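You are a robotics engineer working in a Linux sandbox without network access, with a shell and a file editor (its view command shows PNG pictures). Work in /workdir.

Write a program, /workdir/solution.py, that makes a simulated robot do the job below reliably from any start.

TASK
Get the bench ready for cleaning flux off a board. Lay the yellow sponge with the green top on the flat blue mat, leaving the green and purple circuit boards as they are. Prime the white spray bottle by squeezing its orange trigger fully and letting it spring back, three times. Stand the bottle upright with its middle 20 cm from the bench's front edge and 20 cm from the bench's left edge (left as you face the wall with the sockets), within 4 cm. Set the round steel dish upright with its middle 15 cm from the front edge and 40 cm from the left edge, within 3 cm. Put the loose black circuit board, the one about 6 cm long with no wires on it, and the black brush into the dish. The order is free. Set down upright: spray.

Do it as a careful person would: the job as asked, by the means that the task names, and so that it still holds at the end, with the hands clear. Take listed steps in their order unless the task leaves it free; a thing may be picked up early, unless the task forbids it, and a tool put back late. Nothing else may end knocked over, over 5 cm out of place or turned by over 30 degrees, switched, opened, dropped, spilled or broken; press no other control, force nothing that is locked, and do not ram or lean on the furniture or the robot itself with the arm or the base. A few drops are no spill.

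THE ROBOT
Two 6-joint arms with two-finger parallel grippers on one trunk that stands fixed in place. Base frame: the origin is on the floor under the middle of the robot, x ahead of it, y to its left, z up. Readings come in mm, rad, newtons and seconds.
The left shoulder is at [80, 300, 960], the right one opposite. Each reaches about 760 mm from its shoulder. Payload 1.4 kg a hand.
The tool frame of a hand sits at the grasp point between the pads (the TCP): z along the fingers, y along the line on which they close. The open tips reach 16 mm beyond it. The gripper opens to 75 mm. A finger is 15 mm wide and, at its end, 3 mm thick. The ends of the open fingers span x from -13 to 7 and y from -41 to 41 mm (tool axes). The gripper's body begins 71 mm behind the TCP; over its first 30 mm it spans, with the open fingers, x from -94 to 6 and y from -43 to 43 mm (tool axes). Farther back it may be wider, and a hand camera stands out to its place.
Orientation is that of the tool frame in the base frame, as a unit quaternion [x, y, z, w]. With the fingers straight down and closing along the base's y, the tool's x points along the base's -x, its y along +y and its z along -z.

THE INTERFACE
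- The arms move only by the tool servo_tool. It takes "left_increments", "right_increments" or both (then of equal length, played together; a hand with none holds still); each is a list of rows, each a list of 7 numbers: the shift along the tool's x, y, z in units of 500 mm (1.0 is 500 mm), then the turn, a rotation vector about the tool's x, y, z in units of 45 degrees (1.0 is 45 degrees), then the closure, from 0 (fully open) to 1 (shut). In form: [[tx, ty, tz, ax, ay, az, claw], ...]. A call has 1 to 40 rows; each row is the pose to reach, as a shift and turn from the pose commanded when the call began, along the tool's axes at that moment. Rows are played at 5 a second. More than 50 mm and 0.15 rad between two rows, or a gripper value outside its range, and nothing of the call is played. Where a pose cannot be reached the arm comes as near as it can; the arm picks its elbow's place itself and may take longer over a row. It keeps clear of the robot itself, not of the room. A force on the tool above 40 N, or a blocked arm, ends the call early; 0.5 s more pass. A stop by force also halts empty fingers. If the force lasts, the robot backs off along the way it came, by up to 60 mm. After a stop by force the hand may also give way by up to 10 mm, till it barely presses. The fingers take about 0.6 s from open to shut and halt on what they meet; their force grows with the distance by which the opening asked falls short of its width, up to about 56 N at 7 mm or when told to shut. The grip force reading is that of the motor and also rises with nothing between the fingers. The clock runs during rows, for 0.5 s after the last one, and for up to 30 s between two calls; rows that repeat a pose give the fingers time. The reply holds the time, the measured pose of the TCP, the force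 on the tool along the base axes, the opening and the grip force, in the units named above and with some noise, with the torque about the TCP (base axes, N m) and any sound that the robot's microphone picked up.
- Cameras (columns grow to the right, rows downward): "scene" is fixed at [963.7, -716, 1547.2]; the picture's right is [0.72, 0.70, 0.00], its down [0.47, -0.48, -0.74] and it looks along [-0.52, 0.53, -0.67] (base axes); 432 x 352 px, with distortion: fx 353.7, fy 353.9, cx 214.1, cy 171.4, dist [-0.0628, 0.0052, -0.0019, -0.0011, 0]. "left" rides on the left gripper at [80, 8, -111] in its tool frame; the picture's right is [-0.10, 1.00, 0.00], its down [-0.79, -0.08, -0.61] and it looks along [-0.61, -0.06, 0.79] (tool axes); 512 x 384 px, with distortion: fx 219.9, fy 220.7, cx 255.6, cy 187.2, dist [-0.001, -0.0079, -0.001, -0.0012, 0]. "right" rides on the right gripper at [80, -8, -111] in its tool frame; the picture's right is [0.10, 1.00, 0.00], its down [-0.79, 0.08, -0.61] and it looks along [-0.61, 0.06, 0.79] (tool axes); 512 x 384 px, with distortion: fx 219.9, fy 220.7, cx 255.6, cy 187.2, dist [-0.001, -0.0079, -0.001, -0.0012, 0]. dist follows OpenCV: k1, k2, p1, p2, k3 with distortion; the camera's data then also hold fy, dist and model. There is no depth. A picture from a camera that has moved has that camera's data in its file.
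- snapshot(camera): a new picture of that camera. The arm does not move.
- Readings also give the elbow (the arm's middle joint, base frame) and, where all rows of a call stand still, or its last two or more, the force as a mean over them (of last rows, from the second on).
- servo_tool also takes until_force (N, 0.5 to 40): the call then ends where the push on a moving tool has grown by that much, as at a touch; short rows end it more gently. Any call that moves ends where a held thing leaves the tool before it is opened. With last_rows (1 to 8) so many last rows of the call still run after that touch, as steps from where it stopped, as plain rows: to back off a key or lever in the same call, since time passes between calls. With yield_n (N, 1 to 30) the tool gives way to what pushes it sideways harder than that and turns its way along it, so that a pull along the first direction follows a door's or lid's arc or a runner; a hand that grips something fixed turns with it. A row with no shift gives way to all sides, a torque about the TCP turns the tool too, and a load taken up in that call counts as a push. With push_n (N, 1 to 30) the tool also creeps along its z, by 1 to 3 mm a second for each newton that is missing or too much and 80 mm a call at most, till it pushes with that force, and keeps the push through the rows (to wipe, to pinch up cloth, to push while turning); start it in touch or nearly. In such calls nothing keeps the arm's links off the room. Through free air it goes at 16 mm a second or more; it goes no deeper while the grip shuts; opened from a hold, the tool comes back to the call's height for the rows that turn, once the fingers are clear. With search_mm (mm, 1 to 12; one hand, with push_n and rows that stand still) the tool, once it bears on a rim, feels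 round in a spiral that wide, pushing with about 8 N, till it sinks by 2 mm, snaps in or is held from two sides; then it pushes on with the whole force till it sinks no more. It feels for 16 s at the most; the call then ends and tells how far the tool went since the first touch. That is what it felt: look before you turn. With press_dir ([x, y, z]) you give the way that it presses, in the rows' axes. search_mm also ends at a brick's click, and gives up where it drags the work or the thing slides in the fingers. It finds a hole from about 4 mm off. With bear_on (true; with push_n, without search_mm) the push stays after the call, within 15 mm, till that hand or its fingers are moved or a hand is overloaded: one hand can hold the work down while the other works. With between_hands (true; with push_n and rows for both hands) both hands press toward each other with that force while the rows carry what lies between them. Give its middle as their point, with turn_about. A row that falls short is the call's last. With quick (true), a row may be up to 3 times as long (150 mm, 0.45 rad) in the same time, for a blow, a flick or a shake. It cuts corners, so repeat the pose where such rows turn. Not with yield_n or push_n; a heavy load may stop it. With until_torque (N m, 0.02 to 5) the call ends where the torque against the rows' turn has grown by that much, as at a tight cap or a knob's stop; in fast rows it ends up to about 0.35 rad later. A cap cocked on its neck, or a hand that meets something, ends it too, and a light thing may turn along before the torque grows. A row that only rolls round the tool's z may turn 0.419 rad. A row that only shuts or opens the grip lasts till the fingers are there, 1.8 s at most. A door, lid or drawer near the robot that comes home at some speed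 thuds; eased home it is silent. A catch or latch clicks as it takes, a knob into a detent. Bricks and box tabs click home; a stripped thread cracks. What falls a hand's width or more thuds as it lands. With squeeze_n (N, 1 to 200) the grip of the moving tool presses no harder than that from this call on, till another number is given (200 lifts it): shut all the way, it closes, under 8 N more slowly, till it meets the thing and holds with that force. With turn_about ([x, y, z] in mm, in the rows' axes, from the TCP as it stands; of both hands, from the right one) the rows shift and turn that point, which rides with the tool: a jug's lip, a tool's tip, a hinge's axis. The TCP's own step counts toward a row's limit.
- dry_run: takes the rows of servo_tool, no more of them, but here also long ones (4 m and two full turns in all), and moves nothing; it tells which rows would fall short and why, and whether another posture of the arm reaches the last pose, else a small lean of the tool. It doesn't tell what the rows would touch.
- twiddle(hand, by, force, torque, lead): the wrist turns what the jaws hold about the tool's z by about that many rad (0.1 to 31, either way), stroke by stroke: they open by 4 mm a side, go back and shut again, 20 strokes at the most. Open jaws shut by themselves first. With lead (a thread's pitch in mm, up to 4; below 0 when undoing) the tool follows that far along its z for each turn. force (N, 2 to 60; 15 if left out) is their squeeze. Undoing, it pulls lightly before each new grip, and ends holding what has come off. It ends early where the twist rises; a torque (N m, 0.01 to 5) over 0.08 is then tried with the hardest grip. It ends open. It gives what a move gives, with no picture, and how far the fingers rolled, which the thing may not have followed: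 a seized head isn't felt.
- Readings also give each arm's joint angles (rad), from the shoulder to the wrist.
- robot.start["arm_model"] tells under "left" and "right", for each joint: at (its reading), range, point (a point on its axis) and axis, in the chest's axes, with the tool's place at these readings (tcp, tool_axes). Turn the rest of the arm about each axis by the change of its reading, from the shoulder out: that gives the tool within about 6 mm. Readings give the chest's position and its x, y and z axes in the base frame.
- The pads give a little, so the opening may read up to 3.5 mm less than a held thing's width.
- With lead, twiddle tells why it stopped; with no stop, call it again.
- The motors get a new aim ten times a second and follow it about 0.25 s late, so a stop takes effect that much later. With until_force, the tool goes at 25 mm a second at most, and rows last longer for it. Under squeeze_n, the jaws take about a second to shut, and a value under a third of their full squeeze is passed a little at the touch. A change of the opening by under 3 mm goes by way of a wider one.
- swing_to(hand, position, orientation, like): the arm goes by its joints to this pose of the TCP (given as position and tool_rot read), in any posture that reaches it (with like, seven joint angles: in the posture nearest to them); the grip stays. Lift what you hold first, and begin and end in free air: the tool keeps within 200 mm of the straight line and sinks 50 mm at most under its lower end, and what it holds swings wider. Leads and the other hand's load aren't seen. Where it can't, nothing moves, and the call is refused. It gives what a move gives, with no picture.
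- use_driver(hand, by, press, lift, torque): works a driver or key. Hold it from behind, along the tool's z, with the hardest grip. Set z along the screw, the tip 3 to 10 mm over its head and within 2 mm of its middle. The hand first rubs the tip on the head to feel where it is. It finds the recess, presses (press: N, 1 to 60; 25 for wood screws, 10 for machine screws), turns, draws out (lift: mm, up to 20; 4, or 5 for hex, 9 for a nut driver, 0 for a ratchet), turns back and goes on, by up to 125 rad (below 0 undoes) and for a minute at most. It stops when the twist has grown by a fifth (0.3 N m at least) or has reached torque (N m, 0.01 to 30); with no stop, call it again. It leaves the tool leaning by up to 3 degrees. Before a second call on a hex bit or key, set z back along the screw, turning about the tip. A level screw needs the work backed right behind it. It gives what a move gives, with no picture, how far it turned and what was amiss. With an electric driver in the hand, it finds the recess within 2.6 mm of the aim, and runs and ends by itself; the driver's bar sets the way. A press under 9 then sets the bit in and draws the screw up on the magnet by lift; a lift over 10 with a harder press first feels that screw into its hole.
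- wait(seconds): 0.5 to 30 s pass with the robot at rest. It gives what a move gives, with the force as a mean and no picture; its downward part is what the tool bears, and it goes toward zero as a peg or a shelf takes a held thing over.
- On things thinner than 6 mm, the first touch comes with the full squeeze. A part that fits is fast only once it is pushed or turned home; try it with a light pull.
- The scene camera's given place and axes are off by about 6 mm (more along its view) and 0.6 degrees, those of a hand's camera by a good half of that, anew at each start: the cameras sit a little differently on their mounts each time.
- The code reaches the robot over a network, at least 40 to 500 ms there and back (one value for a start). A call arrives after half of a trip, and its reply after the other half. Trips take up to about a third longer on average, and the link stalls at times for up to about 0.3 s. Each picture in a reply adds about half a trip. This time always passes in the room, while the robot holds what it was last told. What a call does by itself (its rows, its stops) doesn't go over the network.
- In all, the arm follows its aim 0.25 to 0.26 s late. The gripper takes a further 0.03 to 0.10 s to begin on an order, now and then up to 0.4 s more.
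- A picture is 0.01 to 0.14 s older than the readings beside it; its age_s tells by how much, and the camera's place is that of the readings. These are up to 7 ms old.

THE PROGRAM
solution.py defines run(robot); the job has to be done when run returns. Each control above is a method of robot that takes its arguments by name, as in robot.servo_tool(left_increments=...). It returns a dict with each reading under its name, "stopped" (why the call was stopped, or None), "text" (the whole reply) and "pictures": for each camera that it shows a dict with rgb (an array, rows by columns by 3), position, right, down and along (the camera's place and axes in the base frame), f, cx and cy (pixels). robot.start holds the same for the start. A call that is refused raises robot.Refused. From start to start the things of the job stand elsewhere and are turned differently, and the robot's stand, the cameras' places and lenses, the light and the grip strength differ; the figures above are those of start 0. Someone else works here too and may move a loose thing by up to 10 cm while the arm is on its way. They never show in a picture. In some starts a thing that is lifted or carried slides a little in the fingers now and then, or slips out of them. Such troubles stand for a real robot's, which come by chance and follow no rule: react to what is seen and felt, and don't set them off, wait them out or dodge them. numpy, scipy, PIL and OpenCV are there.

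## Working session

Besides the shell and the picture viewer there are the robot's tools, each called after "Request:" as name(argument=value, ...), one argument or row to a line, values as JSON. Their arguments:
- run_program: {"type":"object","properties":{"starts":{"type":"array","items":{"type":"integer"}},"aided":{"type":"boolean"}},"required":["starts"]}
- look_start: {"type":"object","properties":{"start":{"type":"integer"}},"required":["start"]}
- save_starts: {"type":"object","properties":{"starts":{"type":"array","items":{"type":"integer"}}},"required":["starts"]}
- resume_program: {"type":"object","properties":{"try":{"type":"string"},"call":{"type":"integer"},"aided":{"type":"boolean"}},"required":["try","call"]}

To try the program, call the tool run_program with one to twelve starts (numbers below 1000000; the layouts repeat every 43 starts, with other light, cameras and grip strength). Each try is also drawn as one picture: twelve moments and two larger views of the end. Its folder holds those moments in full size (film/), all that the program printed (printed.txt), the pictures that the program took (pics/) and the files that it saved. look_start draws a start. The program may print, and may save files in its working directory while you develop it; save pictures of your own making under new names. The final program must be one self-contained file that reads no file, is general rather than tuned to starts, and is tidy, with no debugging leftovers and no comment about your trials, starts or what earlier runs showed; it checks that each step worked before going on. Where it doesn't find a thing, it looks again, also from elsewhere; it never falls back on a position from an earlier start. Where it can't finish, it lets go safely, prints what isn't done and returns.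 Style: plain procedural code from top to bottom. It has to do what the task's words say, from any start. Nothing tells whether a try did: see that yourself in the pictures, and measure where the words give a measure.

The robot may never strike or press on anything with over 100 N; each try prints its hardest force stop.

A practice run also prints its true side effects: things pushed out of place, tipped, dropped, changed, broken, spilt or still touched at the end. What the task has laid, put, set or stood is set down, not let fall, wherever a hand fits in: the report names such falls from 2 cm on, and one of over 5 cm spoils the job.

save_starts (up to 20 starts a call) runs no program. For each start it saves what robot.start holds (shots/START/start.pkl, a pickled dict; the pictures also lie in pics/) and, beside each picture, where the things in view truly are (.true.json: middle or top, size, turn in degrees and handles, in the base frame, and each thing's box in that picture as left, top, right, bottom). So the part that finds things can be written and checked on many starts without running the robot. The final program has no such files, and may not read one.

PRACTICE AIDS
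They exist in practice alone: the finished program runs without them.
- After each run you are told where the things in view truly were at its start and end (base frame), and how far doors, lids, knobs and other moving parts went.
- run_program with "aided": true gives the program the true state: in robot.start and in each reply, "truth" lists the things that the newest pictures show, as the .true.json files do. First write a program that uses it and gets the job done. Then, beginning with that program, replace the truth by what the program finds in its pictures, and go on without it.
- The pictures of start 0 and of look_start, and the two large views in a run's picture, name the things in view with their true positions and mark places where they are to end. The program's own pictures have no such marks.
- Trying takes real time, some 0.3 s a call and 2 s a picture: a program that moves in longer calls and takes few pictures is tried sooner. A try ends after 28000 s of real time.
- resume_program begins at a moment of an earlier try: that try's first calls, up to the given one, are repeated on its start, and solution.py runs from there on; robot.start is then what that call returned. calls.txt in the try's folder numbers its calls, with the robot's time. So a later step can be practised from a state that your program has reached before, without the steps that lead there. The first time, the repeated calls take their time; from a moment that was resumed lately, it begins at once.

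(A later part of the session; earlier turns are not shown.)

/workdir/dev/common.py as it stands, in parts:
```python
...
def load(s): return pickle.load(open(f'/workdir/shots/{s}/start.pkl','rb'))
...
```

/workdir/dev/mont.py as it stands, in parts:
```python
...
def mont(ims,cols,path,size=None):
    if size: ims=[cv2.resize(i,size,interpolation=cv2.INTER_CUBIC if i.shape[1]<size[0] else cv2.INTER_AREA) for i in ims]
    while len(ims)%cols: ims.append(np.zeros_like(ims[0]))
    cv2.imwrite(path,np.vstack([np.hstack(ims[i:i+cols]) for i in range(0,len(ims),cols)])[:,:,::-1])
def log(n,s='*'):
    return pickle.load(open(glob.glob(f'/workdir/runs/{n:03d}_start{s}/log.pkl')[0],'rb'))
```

```bash
cd /workdir; cat src/20_move.py src/30_pic.py
```

```text
# ---------------------------------------------------------------- moving

FRICTION = np.array([0.002, 0.010, 0.008, 0.006, 0.006, 0.005])  # by how much each joint trails its command


def hand_balls(width):
    """The hand as balls (x, y, z, radius) in the tool frame."""
    balls = [(x, y, -88, 22) for x in (-12, -44, -76) for y in (-28, 0, 28)]
    balls += [(-44, 0, -125, 36), (80, 0, -113, 17), (45, 0, -125, 12), (10, 0, -135, 12)]
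    for s in (-1, 1):
        y = s * width / 2
        balls += [(-3, y + 2 * s, 9, 7), (-6, y + 4 * s, -8, 11), (-12, y + 7 * s, -28, 16),
                  (-8, y + 11 * s, -58, 18), (-38, y + 9 * s, -55, 18), (-70, y + 9 * s, -72, 22)]
    return np.array(balls, float)


def obstacles(*but):
    """The known things as upright cylinders (x, y, radius, top)."""
    found = []
    for name, pose in S["things"].items():
        if name not in but:
            found += [(*(pose[:2] + along * heading(pose[2])[:2]), radius, BENCH + height) for along, radius, height in SHAPES[name]]
    return found


def gaps(points, things, ground=True):
    """Distance of points from the things, the bench, the tools along its back and the robot's own plate."""
    x, y, z = points[..., 0], points[..., 1], points[..., 2]
    gap = np.maximum(x - 165, z - 915)
    if ground:
        gap = np.minimum(gap, z - BENCH)
    if "bench" in S:
        gap = np.minimum(gap, np.maximum(435 - (points[..., :2] - S["bench"][:2]) @ heading(S["bench"][2])[:2], z - BENCH - 55))
    for cx, cy, radius, top in things:
        out, up = np.hypot(x - cx, y - cy) - radius, z - top
        gap = np.minimum(gap, np.hypot(np.maximum(out, 0), np.maximum(up, 0)) + np.minimum(np.maximum(out, up), 0))
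    return gap


def clearance(hand, q, width, things, load=None, ground=True):
    """The least distance of arm, hand and load (balls in the tool frame) from everything else."""
    p, R, arm = true_chain(hand, q)
    balls = hand_balls(width) if load is None else np.vstack([hand_balls(width), load])
    points = p[..., None, :] + balls[:, :3] @ np.swapaxes(R, -1, -2)
    return np.minimum((gaps(points, things, ground) - balls[:, 3]).min(-1), gaps(arm, things).min(-1) - 42)


def route(hand, start, goal, things, load=None, margin=30.0):
    """Joint angles to pass through so that the arm keeps clear of things, or None."""
    ends = clearance(hand, np.array([start, goal]), OPEN, things, load)

    def free(a, b):
        q = np.linspace(a, b, int(np.abs(b - a).max() / 0.03) + 2)
        need = np.minimum(ends[0] - 1 + 100 * np.abs(q - start).max(1), ends[1] - 1 + 100 * np.abs(q - goal).max(1))
        return (clearance(hand, q, OPEN, things, load) >= np.minimum(need, margin)).all()

    if free(start, goal):
        return [start, goal]
    rng = np.random.default_rng(0)
    low, high = np.maximum(Q_LOW + 0.05, [-1.3, -0.8, 0.5, -2, 0, -3]), np.minimum(Q_HIGH - 0.05, [1.3, 3, 2.6, 2, 4, 3])
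    trees = [[[start]], [[goal]]]
    for k in range(4000):
        mine, other = trees[k % 2], trees[1 - k % 2]
        branch = mine[rng.integers(len(mine))]
        q = np.clip(branch[-1] + rng.normal(0, rng.choice([0.1, 0.3]), 6), low, high)
        if not free(branch[-1], q):
            continue
        mine.append(branch + [q])
        near = min(other, key=lambda path: np.abs(path[-1] - q).sum())
        if free(q, near[-1]):
            whole = mine[-1] + near[::-1] if k % 2 == 0 else near + mine[-1][::-1]
            way, i = [start], 0
            while i < len(whole) - 1:
                i = next(j for j in range(len(whole) - 1, i, -1) if j == i + 1 or free(whole[i], whole[j]))
                way.append(whole[i])
            return way
    return None


def follow(hand, path, **options):
    """Plays joint angles as rows, leading each joint by its friction. Tells whether they ran to their end."""
    state = S[hand]
    for first in range(0, len(path), 30):
        p0, R0 = state["told"]
        poses = [state["told"]]
        for q in path[first:first + 30]:
            state["lead"] = np.clip(state["lead"] + 2 * (q - state["aim"]), -FRICTION, FRICTION)
            state["aim"] = q
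            poses += between(poses[-1], chain(hand, q + state["lead"] + state["trim"])[:2], 49, 0.148)
        rows = [[*(R0.T @ (p - p0) / 500).tolist(), *(Rotation.from_matrix(R0.T @ R).as_rotvec() * 4 / np.pi).tolist(), state["grip"]]
                for p, R in poses[1:41]]
        S["reply"] = S["robot"].servo_tool(**{hand + "_increments": rows}, **options)
        state["told"] = poses[len(rows)]
        if S["reply"]["stopped"]:
            print("stopped:", S["reply"]["stopped"])
            take_over(hand)
            return False
    return True


def take_over(hand):
    """Goes on from where the arm stands."""
    q = joints(hand)
    S[hand].update(aim=q, told=chain(hand, q)[:2], lead=np.zeros(6), trim=np.zeros(6))


def between(a, b, step, swing):
    """Poses on the straight way from a to b, without a."""
    twist = Rotation.from_matrix(a[1].T @ b[1]).as_rotvec()
    count = int(max(np.linalg.norm(b[0] - a[0]) / step, np.linalg.norm(twist) / swing)) + 1
    return [(a[0] + (b[0] - a[0]) * k / count, a[1] @ spin(twist * k / count)) for k in range(1, count + 1)]


def aimed(hand):
    return true_chain(hand, S[hand]["aim"])[:2]


def straight(hand, p, R=None, step=20.0, **options):
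    """Moves the real hand along a straight line."""
    now = aimed(hand)
    path = [solve(hand, *pose)[0] for pose in between(now, (p, now[1] if R is None else R), step, step / 250)]
    return follow(hand, path + path[-1:], **options)


def joint_path(hand, way, step):
    path = []
    for a, b in zip(way, way[1:]):
        p, R, _ = chain(hand, np.linspace(a, b, 21))
        swing = Rotation.from_matrix(np.swapaxes(R[:-1], 1, 2) @ R[1:]).magnitude()
        count = int(20 * max(np.linalg.norm(np.diff(p, axis=0), axis=1).max(), 330 * swing.max()) / step) + 1
        path += list(np.linspace(a, b, count + 1)[1:]) + [b]
    return path


def travel(hand, q, load=None, step=40.0):
    """Takes the arm to these joint angles, round whatever stands in the way."""
    things = obstacles()
    way = route(hand, S[hand]["aim"], q, things, load) or route(hand, S[hand]["aim"], q, things, load, 15.0)
    if way is None:
        return False
    S[hand]["trim"] = np.zeros(6)
    return follow(hand, joint_path(hand, way, step))


def settle(hand, within=1.5):
    """Adds to the command until the soft joints have brought the hand where it is aimed."""
    state = S[hand]
    for _ in range(4):
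        (p, R), (wanted_p, wanted_R) = hand_pose(hand), aimed(hand)
        if np.linalg.norm(p - wanted_p) < within and Rotation.from_matrix(R.T @ wanted_R).magnitude() < within / 80:
            break
        state["trim"] = np.clip(state["trim"] + state["aim"] - joints(hand), -0.12, 0.12)
        follow(hand, [state["aim"]] * 2)


def set_grip(hand, width, rows=4, **options):
    """Asks for an opening, with the arm at rest, and gives the opening that is reached."""
    S[hand]["grip"] = float(np.clip(1 - width / OPEN, 0, 1))
    follow(hand, [S[hand]["aim"]] * rows, **options)
    return S["reply"][hand + "_grip_width"]


def park(hand):
    """Folds the arm away to its own side, clear of the bench and of the scene camera's view."""
    s = SIDE[hand]
    return travel(hand, solve(hand, np.array([200.0, -s * 420, 1060]), aim(-s * 0.7, 0.35))[0])


def begin(robot):
    S.clear()
    S.update({"robot": robot, "reply": robot.start, "arm": {hand: ARM_MEAN.copy() for hand in SIDE}, "scene": np.zeros(6),
              "mount": {}, "own hand": {}, "things": {}})
    for hand in SIDE:
        S[hand] = {"grip": 0.0}
        take_over(hand)
        make_view(hand, robot.start["pictures"][hand])


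# ---------------------------------------------------------------- pictures


def camera_axes(picture):
    u, _, v = np.linalg.svd(np.array([picture["right"], picture["down"], picture["along"]], float).T)
    return u @ v


def make_view(name, picture):
    """A picture with its lens and its camera's given place; a hand's camera is placed in the tool frame."""
    view = {"name": name, "rgb": picture["rgb"].astype(np.float32), "dist": np.array(picture.get("dist", np.zeros(5)), float),
            "K": np.array([[picture["f"], 0, picture["cx"]], [0, picture.get("fy", picture["f"]), picture["cy"]], [0, 0, 1]])}
    place, axes = np.array(picture["position"], float), camera_axes(picture)
    if name in SIDE:
        if name not in S["mount"]:
            p, R, _ = chain(name, joints(name))
            S["mount"][name] = R.T @ (place - p), R.T @ axes
        R = axes @ S["mount"][name][1].T
        view["q"] = angles(name, place - R @ S["mount"][name][0], R)[0]
        place, axes = S["mount"][name]
    view["given"] = place, axes
    view["place"], view["axes"] = camera_pose(view)
    return view


def look(name):
    return make_view(name, S["robot"].snapshot(camera=name)["pictures"][name])


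def camera_pose(view, error=None):
    place, axes = view["given"]
    if view["name"] == "scene":
        error = S["scene"] if error is None else error
        return place + axes @ error[3:], axes @ spin(error[:3])
    error = S["arm"][view["name"]] if error is None else error
    p, R, _ = true_chain(view["name"], view["q"], error)
    return p + R @ (place + error[15:18]), R @ axes @ spin(error[12:15])


def project(view, points):
    """Pixels of points in space; what lies behind the camera comes out far outside the picture."""
    X = (np.asarray(points, float) - view["place"]) @ view["axes"]
    depth = np.maximum(X[..., 2], 1e-3)
    x, y = X[..., 0] / depth, X[..., 1] / depth
    k1, k2, p1, p2, k3 = view["dist"]
    r2 = np.minimum(x * x + y * y, 2.5)
    gain = 1 + k1 * r2 + k2 * r2 ** 2 + k3 * r2 ** 3
    tame = x * x + y * y < 2.5
    u = x * gain + tame * (2 * p1 * x * y + p2 * (r2 + 2 * x * x))
    v = y * gain + tame * (p1 * (r2 + 2 * y * y) + 2 * p2 * x * y)
    K = view["K"]
    return np.clip(np.stack([K[0, 0] * u + K[0, 2], K[1, 1] * v + K[1, 2]], -1), -9999, 9999)


def rays(view, pixels):
    """Lines of sight of pixels, in the camera's axes, with depth 1."""
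    flat = cv2.undistortPoints(np.asarray(pixels, float).reshape(-1, 1, 2), view["K"], view["dist"]).reshape(-1, 2)
    return np.c_[flat, np.ones(len(flat))]


def on_level(view, pixels, z):
    d = rays(view, pixels) @ view["axes"].T
    return view["place"] + d * ((z - view["place"][2]) / np.minimum(d[:, 2], -1e-3))[:, None]


def sample(image, pixels):
    at = [pixels[..., 1], pixels[..., 0]]
    if image.ndim == 2:
        return map_coordinates(image, at, order=1, mode="nearest")
    return np.stack([map_coordinates(image[..., k], at, order=1, mode="nearest") for k in range(3)], -1)


def in_sight(view, pixels):
    """Which pixels lie in the picture and not behind the camera's own hand."""
    rows, columns = view["rgb"].shape[:2]
    u, v = np.round(pixels[..., 0]).astype(int), np.round(pixels[..., 1]).astype(int)
    inside = (u >= 1) & (u < columns - 1) & (v >= 1) & (v < rows - 1)
    if view["name"] in S["own hand"]:
        inside &= ~S["own hand"][view["name"]][np.clip(v, 0, rows - 1), np.clip(u, 0, columns - 1)]
    return inside


def top_view(view, z, low, high, step):
    """The picture laid on a level plane: colours, which of them are seen, and each one's place. Rows run along x."""
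    x, y = np.meshgrid(np.arange(low[0], high[0], step), np.arange(low[1], high[1], step), indexing="ij")
    places = np.stack([x, y, np.full(x.shape, z)], -1)
    pixels = project(view, places)
    return sample(view["rgb"], pixels), in_sight(view, pixels), places


def blobs(mask, least):
    """The connected parts of a mask, the largest first."""
    count, labels, stats, _ = cv2.connectedComponentsWithStats(mask.astype(np.uint8))
    order = 1 + np.argsort(-stats[1:, 4])
    return [labels == k for k in order if stats[k, 4] >= least]


def opened(mask, size):
    return cv2.morphologyEx(mask.astype(np.uint8), cv2.MORPH_OPEN, np.ones((size, size), np.uint8)) > 0


def closed(mask, size):
    return cv2.morphologyEx(mask.astype(np.uint8), cv2.MORPH_CLOSE, np.ones((size, size), np.uint8)) > 0


def grown(mask, size):
    return cv2.dilate(mask.astype(np.uint8), np.ones((size, size), np.uint8)) > 0


def box_of(points):
    """Middle and direction (x, y, yaw) of the smallest rectangle round points, and its length and width."""
    (x, y), (a, b), angle = cv2.minAreaRect(np.ascontiguousarray(points[:, :2], np.float32))
    yaw = np.radians(angle) + (np.pi / 2 if b > a else 0)
    return np.array([x, y, wrap(yaw, np.pi)]), max(a, b), min(a, b)


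def corners(pose, size, z):
    signs = np.array([[1, 1], [-1, 1], [-1, -1], [1, -1]])
    return np.c_[pose[:2] + (signs * size / 2) @ turn(2, pose[2])[:2, :2].T, np.full(4, z)]


def edge_points(view, image, a, b, inner, reach, count=12):
    """Pixels near the line from a to b where the image brightens most sharply on the way out from the inner point."""
    line = np.linspace(a, b, count + 2)[1:-1]
    along = (b - a) / np.linalg.norm(b - a)
    outward = np.cross(along, UP) * np.sign(np.cross(along, UP) @ (a - inner))
    middle = project(view, line)
    tangent = project(view, line + along) - middle
    normal = tangent[:, ::-1] * [1, -1] / (np.linalg.norm(tangent, axis=1)[:, None] + 1e-9)
    normal *= np.sign((normal * (project(view, line + outward) - middle)).sum(1))[:, None]
    steps = np.arange(-reach - 1.5, reach + 1.6, 0.25)
    across = middle[:, None] + steps[:, None] * normal[:, None]
    slope = 4 * np.gradient(sample(image, across), axis=1)
    found = []
    for k in np.flatnonzero(in_sight(view, across).all(1)):
        j = slope[k].argmax()
        if 6 <= j < len(steps) - 6 and slope[k, j] > 6:
            weight = np.maximum(slope[k, j - 5:j + 6] - 0.4 * slope[k, j], 0)
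            found.append(weight @ across[k, j - 5:j + 6] / weight.sum())
    return np.reshape(found, (-1, 2))


def hue_of(rgb):
    """Hue (degrees), saturation and brightness."""
    hsv = cv2.cvtColor(np.ascontiguousarray(rgb, np.float32), cv2.COLOR_RGB2HSV)
    return hsv[..., 0], hsv[..., 1], hsv[..., 2]


def mat_blue(rgb):
    hue, saturation, value = hue_of(rgb)
    return (hue > 180) & (hue < 228) & (saturation > 0.16) & (value > 45)
```

```bash
cd /workdir; cat src/40_bench.py; cat dev/mk.sh dev/aid.py dev/e3.py dev/lib.py dev/t.py
```

```text
# ---------------------------------------------------------------- the bench, the mat and the arms' errors


def find_mat(view):
    """The mat's middle and direction, or None."""
    rgb, seen, places = top_view(view, MAT_TOP, (250, -600), (1000, 600), 2.0)
    for blob in blobs(opened(mat_blue(rgb) & seen, 5), 3000):
        pose, length, width = box_of(places[blob])
        if abs(length - MAT_SIZE[0]) < 25 and abs(width - MAT_SIZE[1]) < 25:
            return pose
    return None


def rim_strength(view, places, outward):
    """How much places look like the bench's dark rim, and which of them are seen."""
    gray = np.log(view["rgb"].mean(2) + 10)
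    inside, on, outside = [sample(gray, project(view, places + k * outward)) for k in (-7, 0, 7)]
    sharp = np.abs(inside + outside - 2 * on) + 0.5 * np.abs(inside - outside)
    seen = in_sight(view, project(view, places))
    return np.minimum(sharp * (inside > on), 0.35) * seen, seen


def find_front(view, mat):
    """A point on the bench's front edge, just left of the mat, and the direction toward the bench's back; or None."""
    best, found = 0.1, None
    for yaw in np.radians(np.arange(-12, 12.1, 0.5)):
        back, left = heading(yaw), heading(yaw + np.pi / 2)
        starts = np.r_[mat[:2], BENCH] + 150 * left - np.arange(100, mat[0] - 200, 2.0)[:, None] * back
        strength, seen = rim_strength(view, starts[:, None] - np.linspace(0, 750, 90)[:, None] * left, -back)
        score = strength.sum(1) / np.maximum(seen.sum(1), 45)
        if score.max() > best:
            best, found = score.max(), np.r_[starts[score.argmax(), :2], yaw]
    return found


def find_corner(views):
    """Where the front edge ends and a second edge runs back from it, in all views together; or None."""
    back, left = heading(S["bench"][2]), heading(S["bench"][2] + np.pi / 2)
    starts = on_bench(0, 100) + np.arange(0, 700, 2.0)[:, None] * left
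    front = np.sum([rim_strength(view, starts, -back) for view in views], 0)
    front = front[0] / np.maximum(front[1], 1)
    side = np.sum([rim_strength(view, starts[:, None] + np.linspace(5, 400, 60)[:, None] * back, left) for view in views], (0, 3))
    side = side[0] / np.maximum(side[1], 60)
    score = [side[k] * (front[k - 30:k].mean() - front[k:k + 30].mean()) for k in range(30, len(starts) - 30)]
    return np.r_[starts[30 + np.argmax(score), :2], S["bench"][2]] if max(score) > 0.005 else None


def on_bench(from_front, from_left, bench=None):
    bench = S["bench"] if bench is None else bench
    return np.r_[bench[:2], BENCH] + from_front * heading(bench[2]) + from_left * heading(bench[2] - np.pi / 2)


def guide_lines(mat, bench, eye):
    """The mat's four edges as they stand out against the bench from the eye, and the bench's front and left edge."""
    a = corners(mat, MAT_SIZE, MAT_TOP)
    lines = np.stack([a, np.roll(a, -1, 0)], 1)
    middles = lines.mean(1)
    lines[((middles - a.mean(0)) * (eye - middles))[:, :2].sum(1) > 0, :, 2] = BENCH + 1
    ends = [on_bench(0, 1000, bench), on_bench(0, 0, bench), on_bench(450, 0, bench)]
    return np.concatenate([lines, [ends[:2], ends[1:]]])


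def trace_guides(view, reach):
    """For each guide line, the lines of sight to points on it."""
    smooth = cv2.GaussianBlur(view["rgb"], (0, 0), 0.6)
    lines = guide_lines(S["mat"], S["bench"], view["place"])
    inner = np.r_[S["mat"][:2], BENCH]
    found = [edge_points(view, smooth[..., 0], a, b, inner, reach) for a, b in lines[:4]]
    found += [edge_points(view, -smooth.mean(2), a, b, inner, reach, 24) for a, b in lines[4:]]
    return [rays(view, pixels) if len(pixels) >= 3 else np.zeros((0, 3)) for pixels in found]


def find_own_hand(views):
    """What stays dark in all pictures of a hand's camera is the hand. Gives that mask and the two fingertips."""
    bright = np.sort([view["rgb"].mean(2) for view in views], 0)[-2:].mean(0)
    rows, columns = bright.shape
    band = bright[int(0.36 * rows):int(0.55 * rows), int(0.3 * columns):int(0.7 * columns)]
    level = 0.55 * np.percentile(band, 8) + 0.45 * np.percentile(band, 60)
    mask = np.zeros(bright.shape, bool)
    place, axes = views[0]["given"]
    own = dict(views[0], place=place, axes=axes)
    for outline in HAND_OUTLINE:
        mask |= cv2.fillPoly(np.zeros(bright.shape, np.uint8), [np.round(project(own, outline)).astype(np.int32)], 1) > 0
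    tips = []
    for u, v in np.round(project(own, FINGERTIPS)).astype(int):
        patch = cv2.resize(bright[v - 12:v + 12, u - 12:u + 12], None, fx=4, fy=4, interpolation=cv2.INTER_LINEAR)
        dark = blobs(patch < level, 100)
        if not dark:
            tips.append([u, v])
            continue
        row, column = np.nonzero(dark[0])
        tips.append([u - 12.375 + column[row < row.min() + 8].mean() / 4, v - 12.5 + row.min() / 4])
    return grown(mask, 13), rays(own, tips)


def adjust(views, tips, misfit):
    """Finds the errors of arms and cameras and the places of mat and bench that fit all views best."""
    start = np.concatenate([S["arm"]["left"], S["arm"]["right"], S["scene"], S["mat"], S["bench"]])
    mean = np.concatenate([ARM_MEAN, ARM_MEAN, np.zeros(6), S["mat"], S["bench"]])
    spread = np.concatenate([ARM_SPREAD, ARM_SPREAD, [0.007] * 3 + [3, 3, 6], [30, 30, 0.1] * 2])
    part = {"left": slice(0, 18), "right": slice(18, 36), "scene": slice(36, 42)}
    known = {}

    def residuals(scaled):
        x = mean + scaled * spread
        out = []
        for k, view in enumerate(views):
            error = x[part[view["name"]]]
            key = (k, error.tobytes(), x[42:].tobytes())
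            if key not in known:
                off = misfit(view, *camera_pose(view, error), x[42:45], x[45:48])
                known[key] = off / (1 + off ** 2) ** 0.3
            out.append(known[key])
        for hand, sight in tips.items():
            error, (place, axes) = x[part[hand]], S["mount"][hand]
            X = (FINGERTIPS - place - error[15:18]) @ axes @ spin(error[12:15])
            out.append(500 * (X / X[:, 2:] - sight)[:, :2].ravel())
        return np.concatenate(out + [scaled])

    x = mean + spread * least_squares(residuals, (start - mean) / spread, ftol=1e-4, max_nfev=20).x
    S["arm"], S["scene"], S["mat"], S["bench"] = {"left": x[:18], "right": x[18:36]}, x[36:42], x[42:45], x[45:48]
    for view in views:
        view["place"], view["axes"] = camera_pose(view)


def guide_misfit(view, place, axes, mat, bench):
    """How far (pixels) the traced points lie from their guide lines."""
    lines = guide_lines(mat, bench, view["place"])
    normals = np.cross(lines[:, 0] - place, lines[:, 1] - place) @ axes
    normals *= view["K"][0, 0] / np.hypot(normals[:, 0], normals[:, 1])[:, None]
    return np.concatenate([sights @ normal for sights, normal in zip(view["guides"], normals)])


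def patch_misfit(view, place, axes, mat, bench):
    """How far (in steps of 4 pixels) the outline of the blue patch lies from that of the mat."""
    X = (corners(mat, MAT_SIZE, MAT_TOP) - place) @ axes
    ways = turn(2, np.arange(4) * np.pi / 4)[:, :2, 0].T
    wanted, found = X[:, :2] / X[:, 2:] @ ways, view["patch"][:, :2] @ ways
    return np.r_[wanted.max(0) - found.max(0), wanted.min(0) - found.min(0)] * view["K"][0, 0] / 4


def calibrate(scene, views):
    """Fits the errors of arms and cameras to views of the mat and the bench's edges. Tells whether that worked."""
    tips = {}
    for hand in SIDE:
        S["own hand"][hand], tips[hand] = find_own_hand([view for view in views if view["name"] == hand])
    views = [scene] + views
    whole = []
    for view in views:
        view["place"], view["axes"] = camera_pose(view)
        outline = project(view, corners(S["mat"], MAT_SIZE, MAT_TOP))
        near = cv2.fillPoly(np.zeros(view["rgb"].shape[:2], np.uint8), [np.round(outline).astype(np.int32)], 1) > 0
        parts = [blob for blob in blobs(opened(mat_blue(view["rgb"]), 3), near.sum() / 3) if (blob & near).any()]
        if parts and in_sight(view, outline).all():
            view["patch"] = rays(view, np.argwhere(parts[0])[:, ::-1])
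            whole.append(view)
    adjust(whole, tips, patch_misfit)
    for reach, edges in ((8, 5), (4, 5), (3, 6)):
        if edges == 6:
            corner = find_corner(views)
            if corner is None:
                return False
            S["bench"] = corner
        for view in views:
            view["place"], view["axes"] = camera_pose(view)
            view["guides"] = trace_guides(view, min(reach, 4) if view is scene else reach)[:edges]
        adjust(views, tips, guide_misfit)
    for hand in SIDE:
        off = np.concatenate([guide_misfit(v, v["place"], v["axes"], S["mat"], S["bench"]) for v in views if v["name"] == hand])
        print("calibration", hand, len(off), np.median(np.abs(off)).round(2), np.percentile(np.abs(off), 90).round(2))
        if len(off) < 120 or np.median(np.abs(off)) > 0.8:
            return False
    return True


def survey_poses(hand, blank, seed):
    """Joint angles, far apart from each other, from which the hand's camera sees the whole mat or the bench's front."""
    rng = np.random.default_rng(seed)
    mat = corners(S["mat"], MAT_SIZE + 10, MAT_TOP)
    front = np.array([on_bench(0, k) for k in ((-230, -100, 30) if hand == "left" else (400, 550, 700))])
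    pools = [[], []]
    for _ in range(6000):
        p = rng.uniform([230, foot(hand)[1] - 330, 870], [680, foot(hand)[1] + 200 + 130 * (hand == "right"), 1050])
        R = aim(rng.uniform(-1.2, 1.2), rng.uniform(-0.1, 1.1), rng.uniform(-1.3, 1.3))
        q, room = solve(hand, p, R)
        if room < 10 or R[2, 2] > -0.4:
            continue
        view = dict(blank, q=q)
        view["place"], view["axes"] = camera_pose(view)
        for pool, marks in zip(pools, (mat, front)):
            X = (marks - view["place"]) @ view["axes"]
            u, v = X[:, 0] / np.maximum(X[:, 2], 1), X[:, 1] / np.maximum(X[:, 2], 1)
            framed = (X[:, 2] > 50) & (X[:, 2] < 600) & (np.abs(u) < 1.0) & (v > -0.72) & (v < -0.2 + 0.7 * np.maximum(np.abs(u) - 0.3, 0))
            if framed.all() and len(pool) < 60 and clearance(hand, q, OPEN, obstacles()) > 45 and not hidden(view["place"], marks):
                pool.append(q)
    chosen = []
    for pool, count in zip(pools, (5, 3)):
        for _ in range(min(count, len(pool))):
            chosen.append(max(pool, key=lambda q: min([np.abs(q - other).sum() for other in chosen], default=q[1])))
    return sorted(chosen, key=lambda q: q[5])


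def hidden(eye, marks):
    """Whether the bottle stands between the eye and any of the marks."""
    if "bottle" not in S["things"]:
        return False
    way = np.linspace(eye, np.vstack([marks, marks.mean(0)]), 40).reshape(-1, 3)
    return ((np.linalg.norm(way[:, :2] - S["things"]["bottle"][:2], axis=1) < 60) & (way[:, 2] < BENCH + 235)).any()


def survey(seed):
    """Both hands look at the mat and the bench's edges, and the errors of arms and cameras are fitted to that."""
    views = []
    for hand in SIDE:
        own = [look(hand)]
        for q in survey_poses(hand, own[0], seed):
            if travel(hand, q):
                own.append(look(hand))
        park(hand)
        views += own
    S["debug views"] = views
    return calibrate(look("scene"), views)


cd /workdir; cat src/[0-9]*.py dev/aid.py "$@" > solution.py; python3 -m py_compile solution.py

import pickle
np.set_printoptions(precision=2, suppress=True, linewidth=200)
LOG = []
_look = look
def look(name):
    r = S["robot"].snapshot(camera=name)
    v = make_view(name, r["pictures"][name])
    LOG.append(dict(tag=S.get("tag"), pic=r["pictures"][name], name=name, truth=r.get("truth"), reply={k: x for k, x in S["reply"].items() if k not in ("pictures", "text")},
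                    state={k: pickle.loads(pickle.dumps(S[k])) for k in ("arm", "scene", "mount", "things", "mat", "bench", "left", "right") if k in S}))
    return v
def dump():
    pickle.dump(LOG, open("log.pkl", "wb"))
    pickle.dump({k: S[k] for k in S if k not in ("robot", "reply", "debug views")}, open("state.pkl", "wb"))
def tr(): return {t["name"]: t for t in S["reply"]["truth"]}
def true_things():
    T = tr()
    for n, k in [("bottle", "flux remover spray"), ("dish", "parts dish"), ("board", "spare controller board"), ("brush", "flux brush"), ("sponge", "sponge")]:
        if k not in T: continue
        t = T[k]; c = np.array(t["centre"][:2]); a = np.radians(t.get("yaw", 0))
        if n == "bottle": a += np.pi; c = c - 12 * heading(a)[:2]
        if n == "sponge": a = box_of(np.array(t["corners"]))[0][2]
        S["things"][n] = np.r_[c, a]
def run(robot):
    begin(robot); true_things(); T = tr()
    for h in ("right", "left"): print(park(h))
    v = look("scene"); S["mat"] = find_mat(v); S["bench"] = find_front(v, S["mat"])
    S["tag"] = "cal"
    print(survey(0), S["mat"], S["bench"], T["blue heat-proof board"], T.get("bench left corner"), S["arm"], S["scene"])
    b = S["things"]["bottle"]; S["tag"] = "bottle"
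    for k in range(8):
        az = b[2] + k * np.pi / 4
        for dist, z in [(110, 1000), (90, 1080)]:
            for tilt in (1.2, 1.0, 0.8):
                q, room = solve("left", np.r_[b[:2], z] - dist * heading(az), aim(az, tilt))
                if room > 5 and clearance("left", q, OPEN, obstacles()) > 25:
                    if travel("left", q):
                        settle("left"); look("left"); print(k, z, tilt, hand_pose("left")[0] - aimed("left")[0])
                    break
    park("left")
    for n in ("board", "brush", "dish", "sponge"):
        b = S["things"][n]; S["tag"] = n; cnt = 0
        for k in range(8):
            az = b[2] + k * np.pi / 4
            for tilt in (0.0, 0.3, 0.55):
                q, room = solve("right", np.r_[b[:2], 850 + 30 * (n in ("dish", "sponge"))] - 30 * heading(az), aim(az, tilt))
                if room > 5 and cnt < 3 and clearance("right", q, OPEN, obstacles()) > 18:
                    if travel("right", q):
                        settle("right"); look("right"); cnt += 1; print(n, k, tilt, hand_pose("right")[0] - aimed("right")[0])
                    break
    park("right")
    dump()
import os; os.environ['OMP_NUM_THREADS']='1'; os.environ['OPENBLAS_NUM_THREADS']='1'
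import glob,sys,time,pickle,json
sys.path.insert(0,'/workdir/dev')
from common import load,truth
from mont import mont,log
for f in sorted(glob.glob('/workdir/src/[0-9]*.py')): exec(compile(open(f).read(),f,'exec'))
np.set_printoptions(precision=2,suppress=True,linewidth=200)
def reset():
    S.clear(); S.update({'mount':{},'things':{},'arm':{h:ARM_MEAN.copy() for h in SIDE},'scene':np.zeros(6),'own hand':{}})
def tbench(s):
    B=truth(s).get('bench left corner',{'top':[500,70]})['top'];return np.array([B[0]-170,B[1]+230,0])
def tpose(t): return np.array([*t['centre'][:2],np.radians(t['yaw'])])
def dots(im,uv,k=1,col=(255,0,0)):
    for p in np.reshape(uv,(-1,2)):
        cv2.circle(im,(int(round((p[0]+.5)*k-.5)),int(round((p[1]+.5)*k-.5))),1,col,-1)
def img(v,k=1): return cv2.resize(np.clip(v['rgb'],0,255).astype(np.uint8),None,fx=k,fy=k,interpolation=cv2.INTER_CUBIC)
def restore(e):
    reset(); S.update(pickle.loads(pickle.dumps(e['state']))); S['reply']=e['reply']
    return make_view(e['name'],e['pic'])
def state(n,s): return pickle.load(open(f'/workdir/runs/{n:03d}_start{s}/state.pkl','rb'))
from lib import *
A=[]
for s in [5,14,26,3]:
    L=log(5,s)
    for h in SIDE:
        reset();vs=[]
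        for e in L:
            if e[1]==h: S['reply']=e[3]; vs.append(make_view(h,e[2]['pictures'][h]))
        m,t=find_own_hand(vs[:9]);p,R=S['mount'][h];d=t@R.T
        P=p+d*((16-p[2])/d[:,2])[:,None];A.append(P);print(s,h,P[:,:2].ravel(),P[1,1]-P[0,1])
print(np.mean(A,0))
def recal(n,s):
    L=log(n,s);st=state(n,s);reset();S['mount']=st['mount'];S['things']=st['things']
    vs=[make_view(e['name'],e['pic']) for e in L if e['tag']=='cal']
    S['mat']=find_mat(vs[-1]);S['bench']=find_front(vs[-1],S['mat'])
    t=time.time();print(calibrate(vs[-1],vs[:-1]),time.time()-t,S['mat'],S['bench'],S['arm']['left'][15:],S['arm']['right'][15:])
    return L
def plane(v,o,a,b,ra,rb,k=4):
    A,B=np.meshgrid(np.arange(*ra,1/k),np.arange(*rb,1/k)[::-1]);P=o+A[...,None]*a+B[...,None]*b
    im=np.clip(sample(v['rgb'],project(v,P))*1.2,0,255).astype(np.uint8).copy()
    for x in range(ra[0],ra[1],10):
        for z in range(rb[0],rb[1],10): cv2.circle(im,(int((x-ra[0])*k),int((rb[1]-z)*k)),1,(0,0,255),-1)
        if x%20==0: cv2.putText(im,str(x),(int((x-ra[0])*k)-8,im.shape[0]-4),0,0.4,(255,0,0))
    for z in range(rb[0],rb[1],20): cv2.putText(im,str(z),(0,int((rb[1]-z)*k)+4),0,0.4,(255,0,0))
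    return im
L=recal(6,14);T=truth(14);off=np.r_[(S['mat']-tpose(T['blue heat-proof board']))[:2],0]
B=[make_view(e['name'],e['pic']) for e in L if e['tag']=='bottle']
c=np.array([*T['flux remover spray']['centre'][:2],0])+off;a=np.radians(T['flux remover spray']['yaw'])+np.pi
out=[plane(B[i],c,heading(a),UP,(-70,70),(880,1040),4) for i in (2,3)]
L=recal(6,26);T=truth(26);off=np.r_[(S['mat']-tpose(T['blue heat-proof board']))[:2],0]
B=[make_view(e['name'],e['pic']) for e in L if e['tag']=='bottle']
c=np.array([*T['flux remover spray']['centre'][:2],0])+off;a=np.radians(T['flux remover spray']['yaw'])+np.pi
out.append(plane(B[2],c+35*heading(a),heading(a+np.pi/2),UP,(-70,70),(880,1040),4))
B=[make_view(e['name'],e['pic']) for e in L if e['tag']=='brush']
c=np.array([*T['flux brush']['centre'][:2],0])+off;a=np.radians(T['flux brush']['yaw'])
o2=[plane(B[2],c,heading(a),UP,(-80,80),(780,840),4),plane(B[1],c+[0,0,812],heading(a),heading(a+np.pi/2),(-80,80),(-30,30),4)]
B=[make_view(e['name'],e['pic']) for e in L if e['tag']=='board']
c=np.array([*T['spare controller board']['centre'][:2],0])+off;a=np.radians(T['spare controller board']['yaw'])
o2.append(plane(B[2],c+[0,0,810],heading(a),heading(a+np.pi/2),(-50,50),(-30,30),4))
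cv2.imwrite('a.png',np.vstack([np.hstack(out),np.hstack(o2)])[...,::-1])
```

View /workdir/start0/pics/000_scene.png

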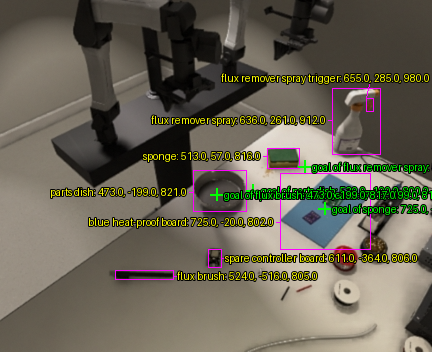

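```bash
cd /workdir; cat dev/common.py dev/mont.py; ls shots/0 shots/0/* runs/006_start14; python3 -c "
import json,glob
for f in glob.glob('shots/0/**/*scene*.true.json',recursive=True): 
    d=json.load(open(f))
    for t in (d if isinstance(d,list) else d.get('things',d)): print(t)
"
```

```text
import pickle, json, glob, numpy as np, cv2
def load(s): return pickle.load(open(f'/workdir/shots/{s}/start.pkl','rb'))
def truth(s):
    T={}
    for c in ['left','right','scene']:
        for t in json.load(open(f'/workdir/shots/{s}/pics/000_{c}.true.json'))['things']:
            T[t['name']]=t
    return T
import pickle,sys,cv2,numpy as np,glob
def mont(ims,cols,path,size=None):
    if size: ims=[cv2.resize(i,size,interpolation=cv2.INTER_CUBIC if i.shape[1]<size[0] else cv2.INTER_AREA) for i in ims]
    while len(ims)%cols: ims.append(np.zeros_like(ims[0]))
    cv2.imwrite(path,np.vstack([np.hstack(ims[i:i+cols]) for i in range(0,len(ims),cols)])[:,:,::-1])
def log(n,s='*'):
    return pickle.load(open(glob.glob(f'/workdir/runs/{n:03d}_start{s}/log.pkl')[0],'rb'))
shots/0/start.pkl

runs/006_start14:
calls.txt
film
film.png
log.pkl
pics
printed.txt
solution.py
state.pkl

shots/0:
pics
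start.pkl

shots/0/pics:
000_left.json
000_left.png
000_left.true.json
000_right.json
000_right.png
000_right.true.json
000_scene.json
000_scene.png
000_scene.true.json
{'name': 'sponge', 'centre': [513.0, 57.0, 816.0], 'corners': [[566.0, 67.0, 817.0], [523.0, 110.0, 803.0], [460.0, 46.0, 803.0], [503.0, 4.0, 803.0]], 'top_z': 832.0, 'box': [267, 148, 299, 168]}
{'name': 'blue heat-proof board', 'centre': [725.0, -20.0, 802.0], 'size': [260.0, 140.0, 4.0], 'yaw': -90.0, 'tilt': 0, 'foot_top_z': [800.0, 804.0], 'box': [280, 173, 370, 249]}
{'name': 'flux remover spray', 'centre': [636.0, 261.0, 912.0], 'size': [99.0, 52.0, 225.0], 'yaw': -128.0, 'tilt': 0, 'foot_top_z': [800.0, 1025.0], 'box': [332, 88, 380, 154]}
{'name': 'flux remover spray trigger', 'centre': [655.0, 285.0, 980.0], 'handles': [[659.0, 290.0, 975.0]], 'moves': 'turns', 'axis': [-0.79, 0.61, 0.0], 'pivot': [653.0, 281.0, 1003.0], 'now': -0.0, 'shut_open': [0.0, 20.0], 'box': [366, 98, 373, 111]}
{'name': 'bench left corner', 'top': [550.0, 70.0, 800.0], 'size': [400.0, 280.0], 'yaw': -90.0}
{'name': 'parts dish', 'centre': [473.0, -199.0, 821.0], 'size': [150.0, 146.0, 42.0], 'yaw': 140.0, 'tilt': 0, 'foot_top_z': [800.0, 842.0], 'box': [193, 170, 246, 211]}
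{'name': 'spare controller board', 'centre': [611.0, -364.0, 806.0], 'size': [52.0, 29.0, 13.0], 'yaw': -51.0, 'tilt': 0, 'foot_top_z': [800.0, 813.0], 'box': [208, 249, 221, 267]}
{'name': 'flux brush', 'centre': [524.0, -516.0, 805.0], 'size': [136.0, 12.0, 18.0], 'yaw': -134.0, 'tilt': 7, 'foot_top_z': [788.0, 822.0], 'box': [115, 270, 173, 279]}
```

```bash
cd /workdir/dev; cat > t2.py <<'E'
from lib import *
L=log(6,14)
ims=[e['pic']['rgb'] for e in L if e['tag'] in('board','brush','dish','sponge')]
print([(e['tag']) for e in L])
mont(ims[:12],3,'a.png')
ims=[e['pic']['rgb'] for e in L if e['tag']=='bottle']
mont(ims[:6],3,'b.png')
E
python3 t2.py
```

```text
[None, 'cal', 'cal', 'cal', 'cal', 'cal', 'cal', 'cal', 'cal', 'cal', 'cal', 'cal', 'cal', 'cal', 'cal', 'cal', 'cal', 'cal', 'cal', 'cal', 'bottle', 'bottle', 'bottle', 'bottle', 'bottle', 'bottle', 'board', 'board', 'board', 'brush', 'brush', 'brush', 'dish', 'dish', 'dish', 'sponge', 'sponge', 'sponge']
```

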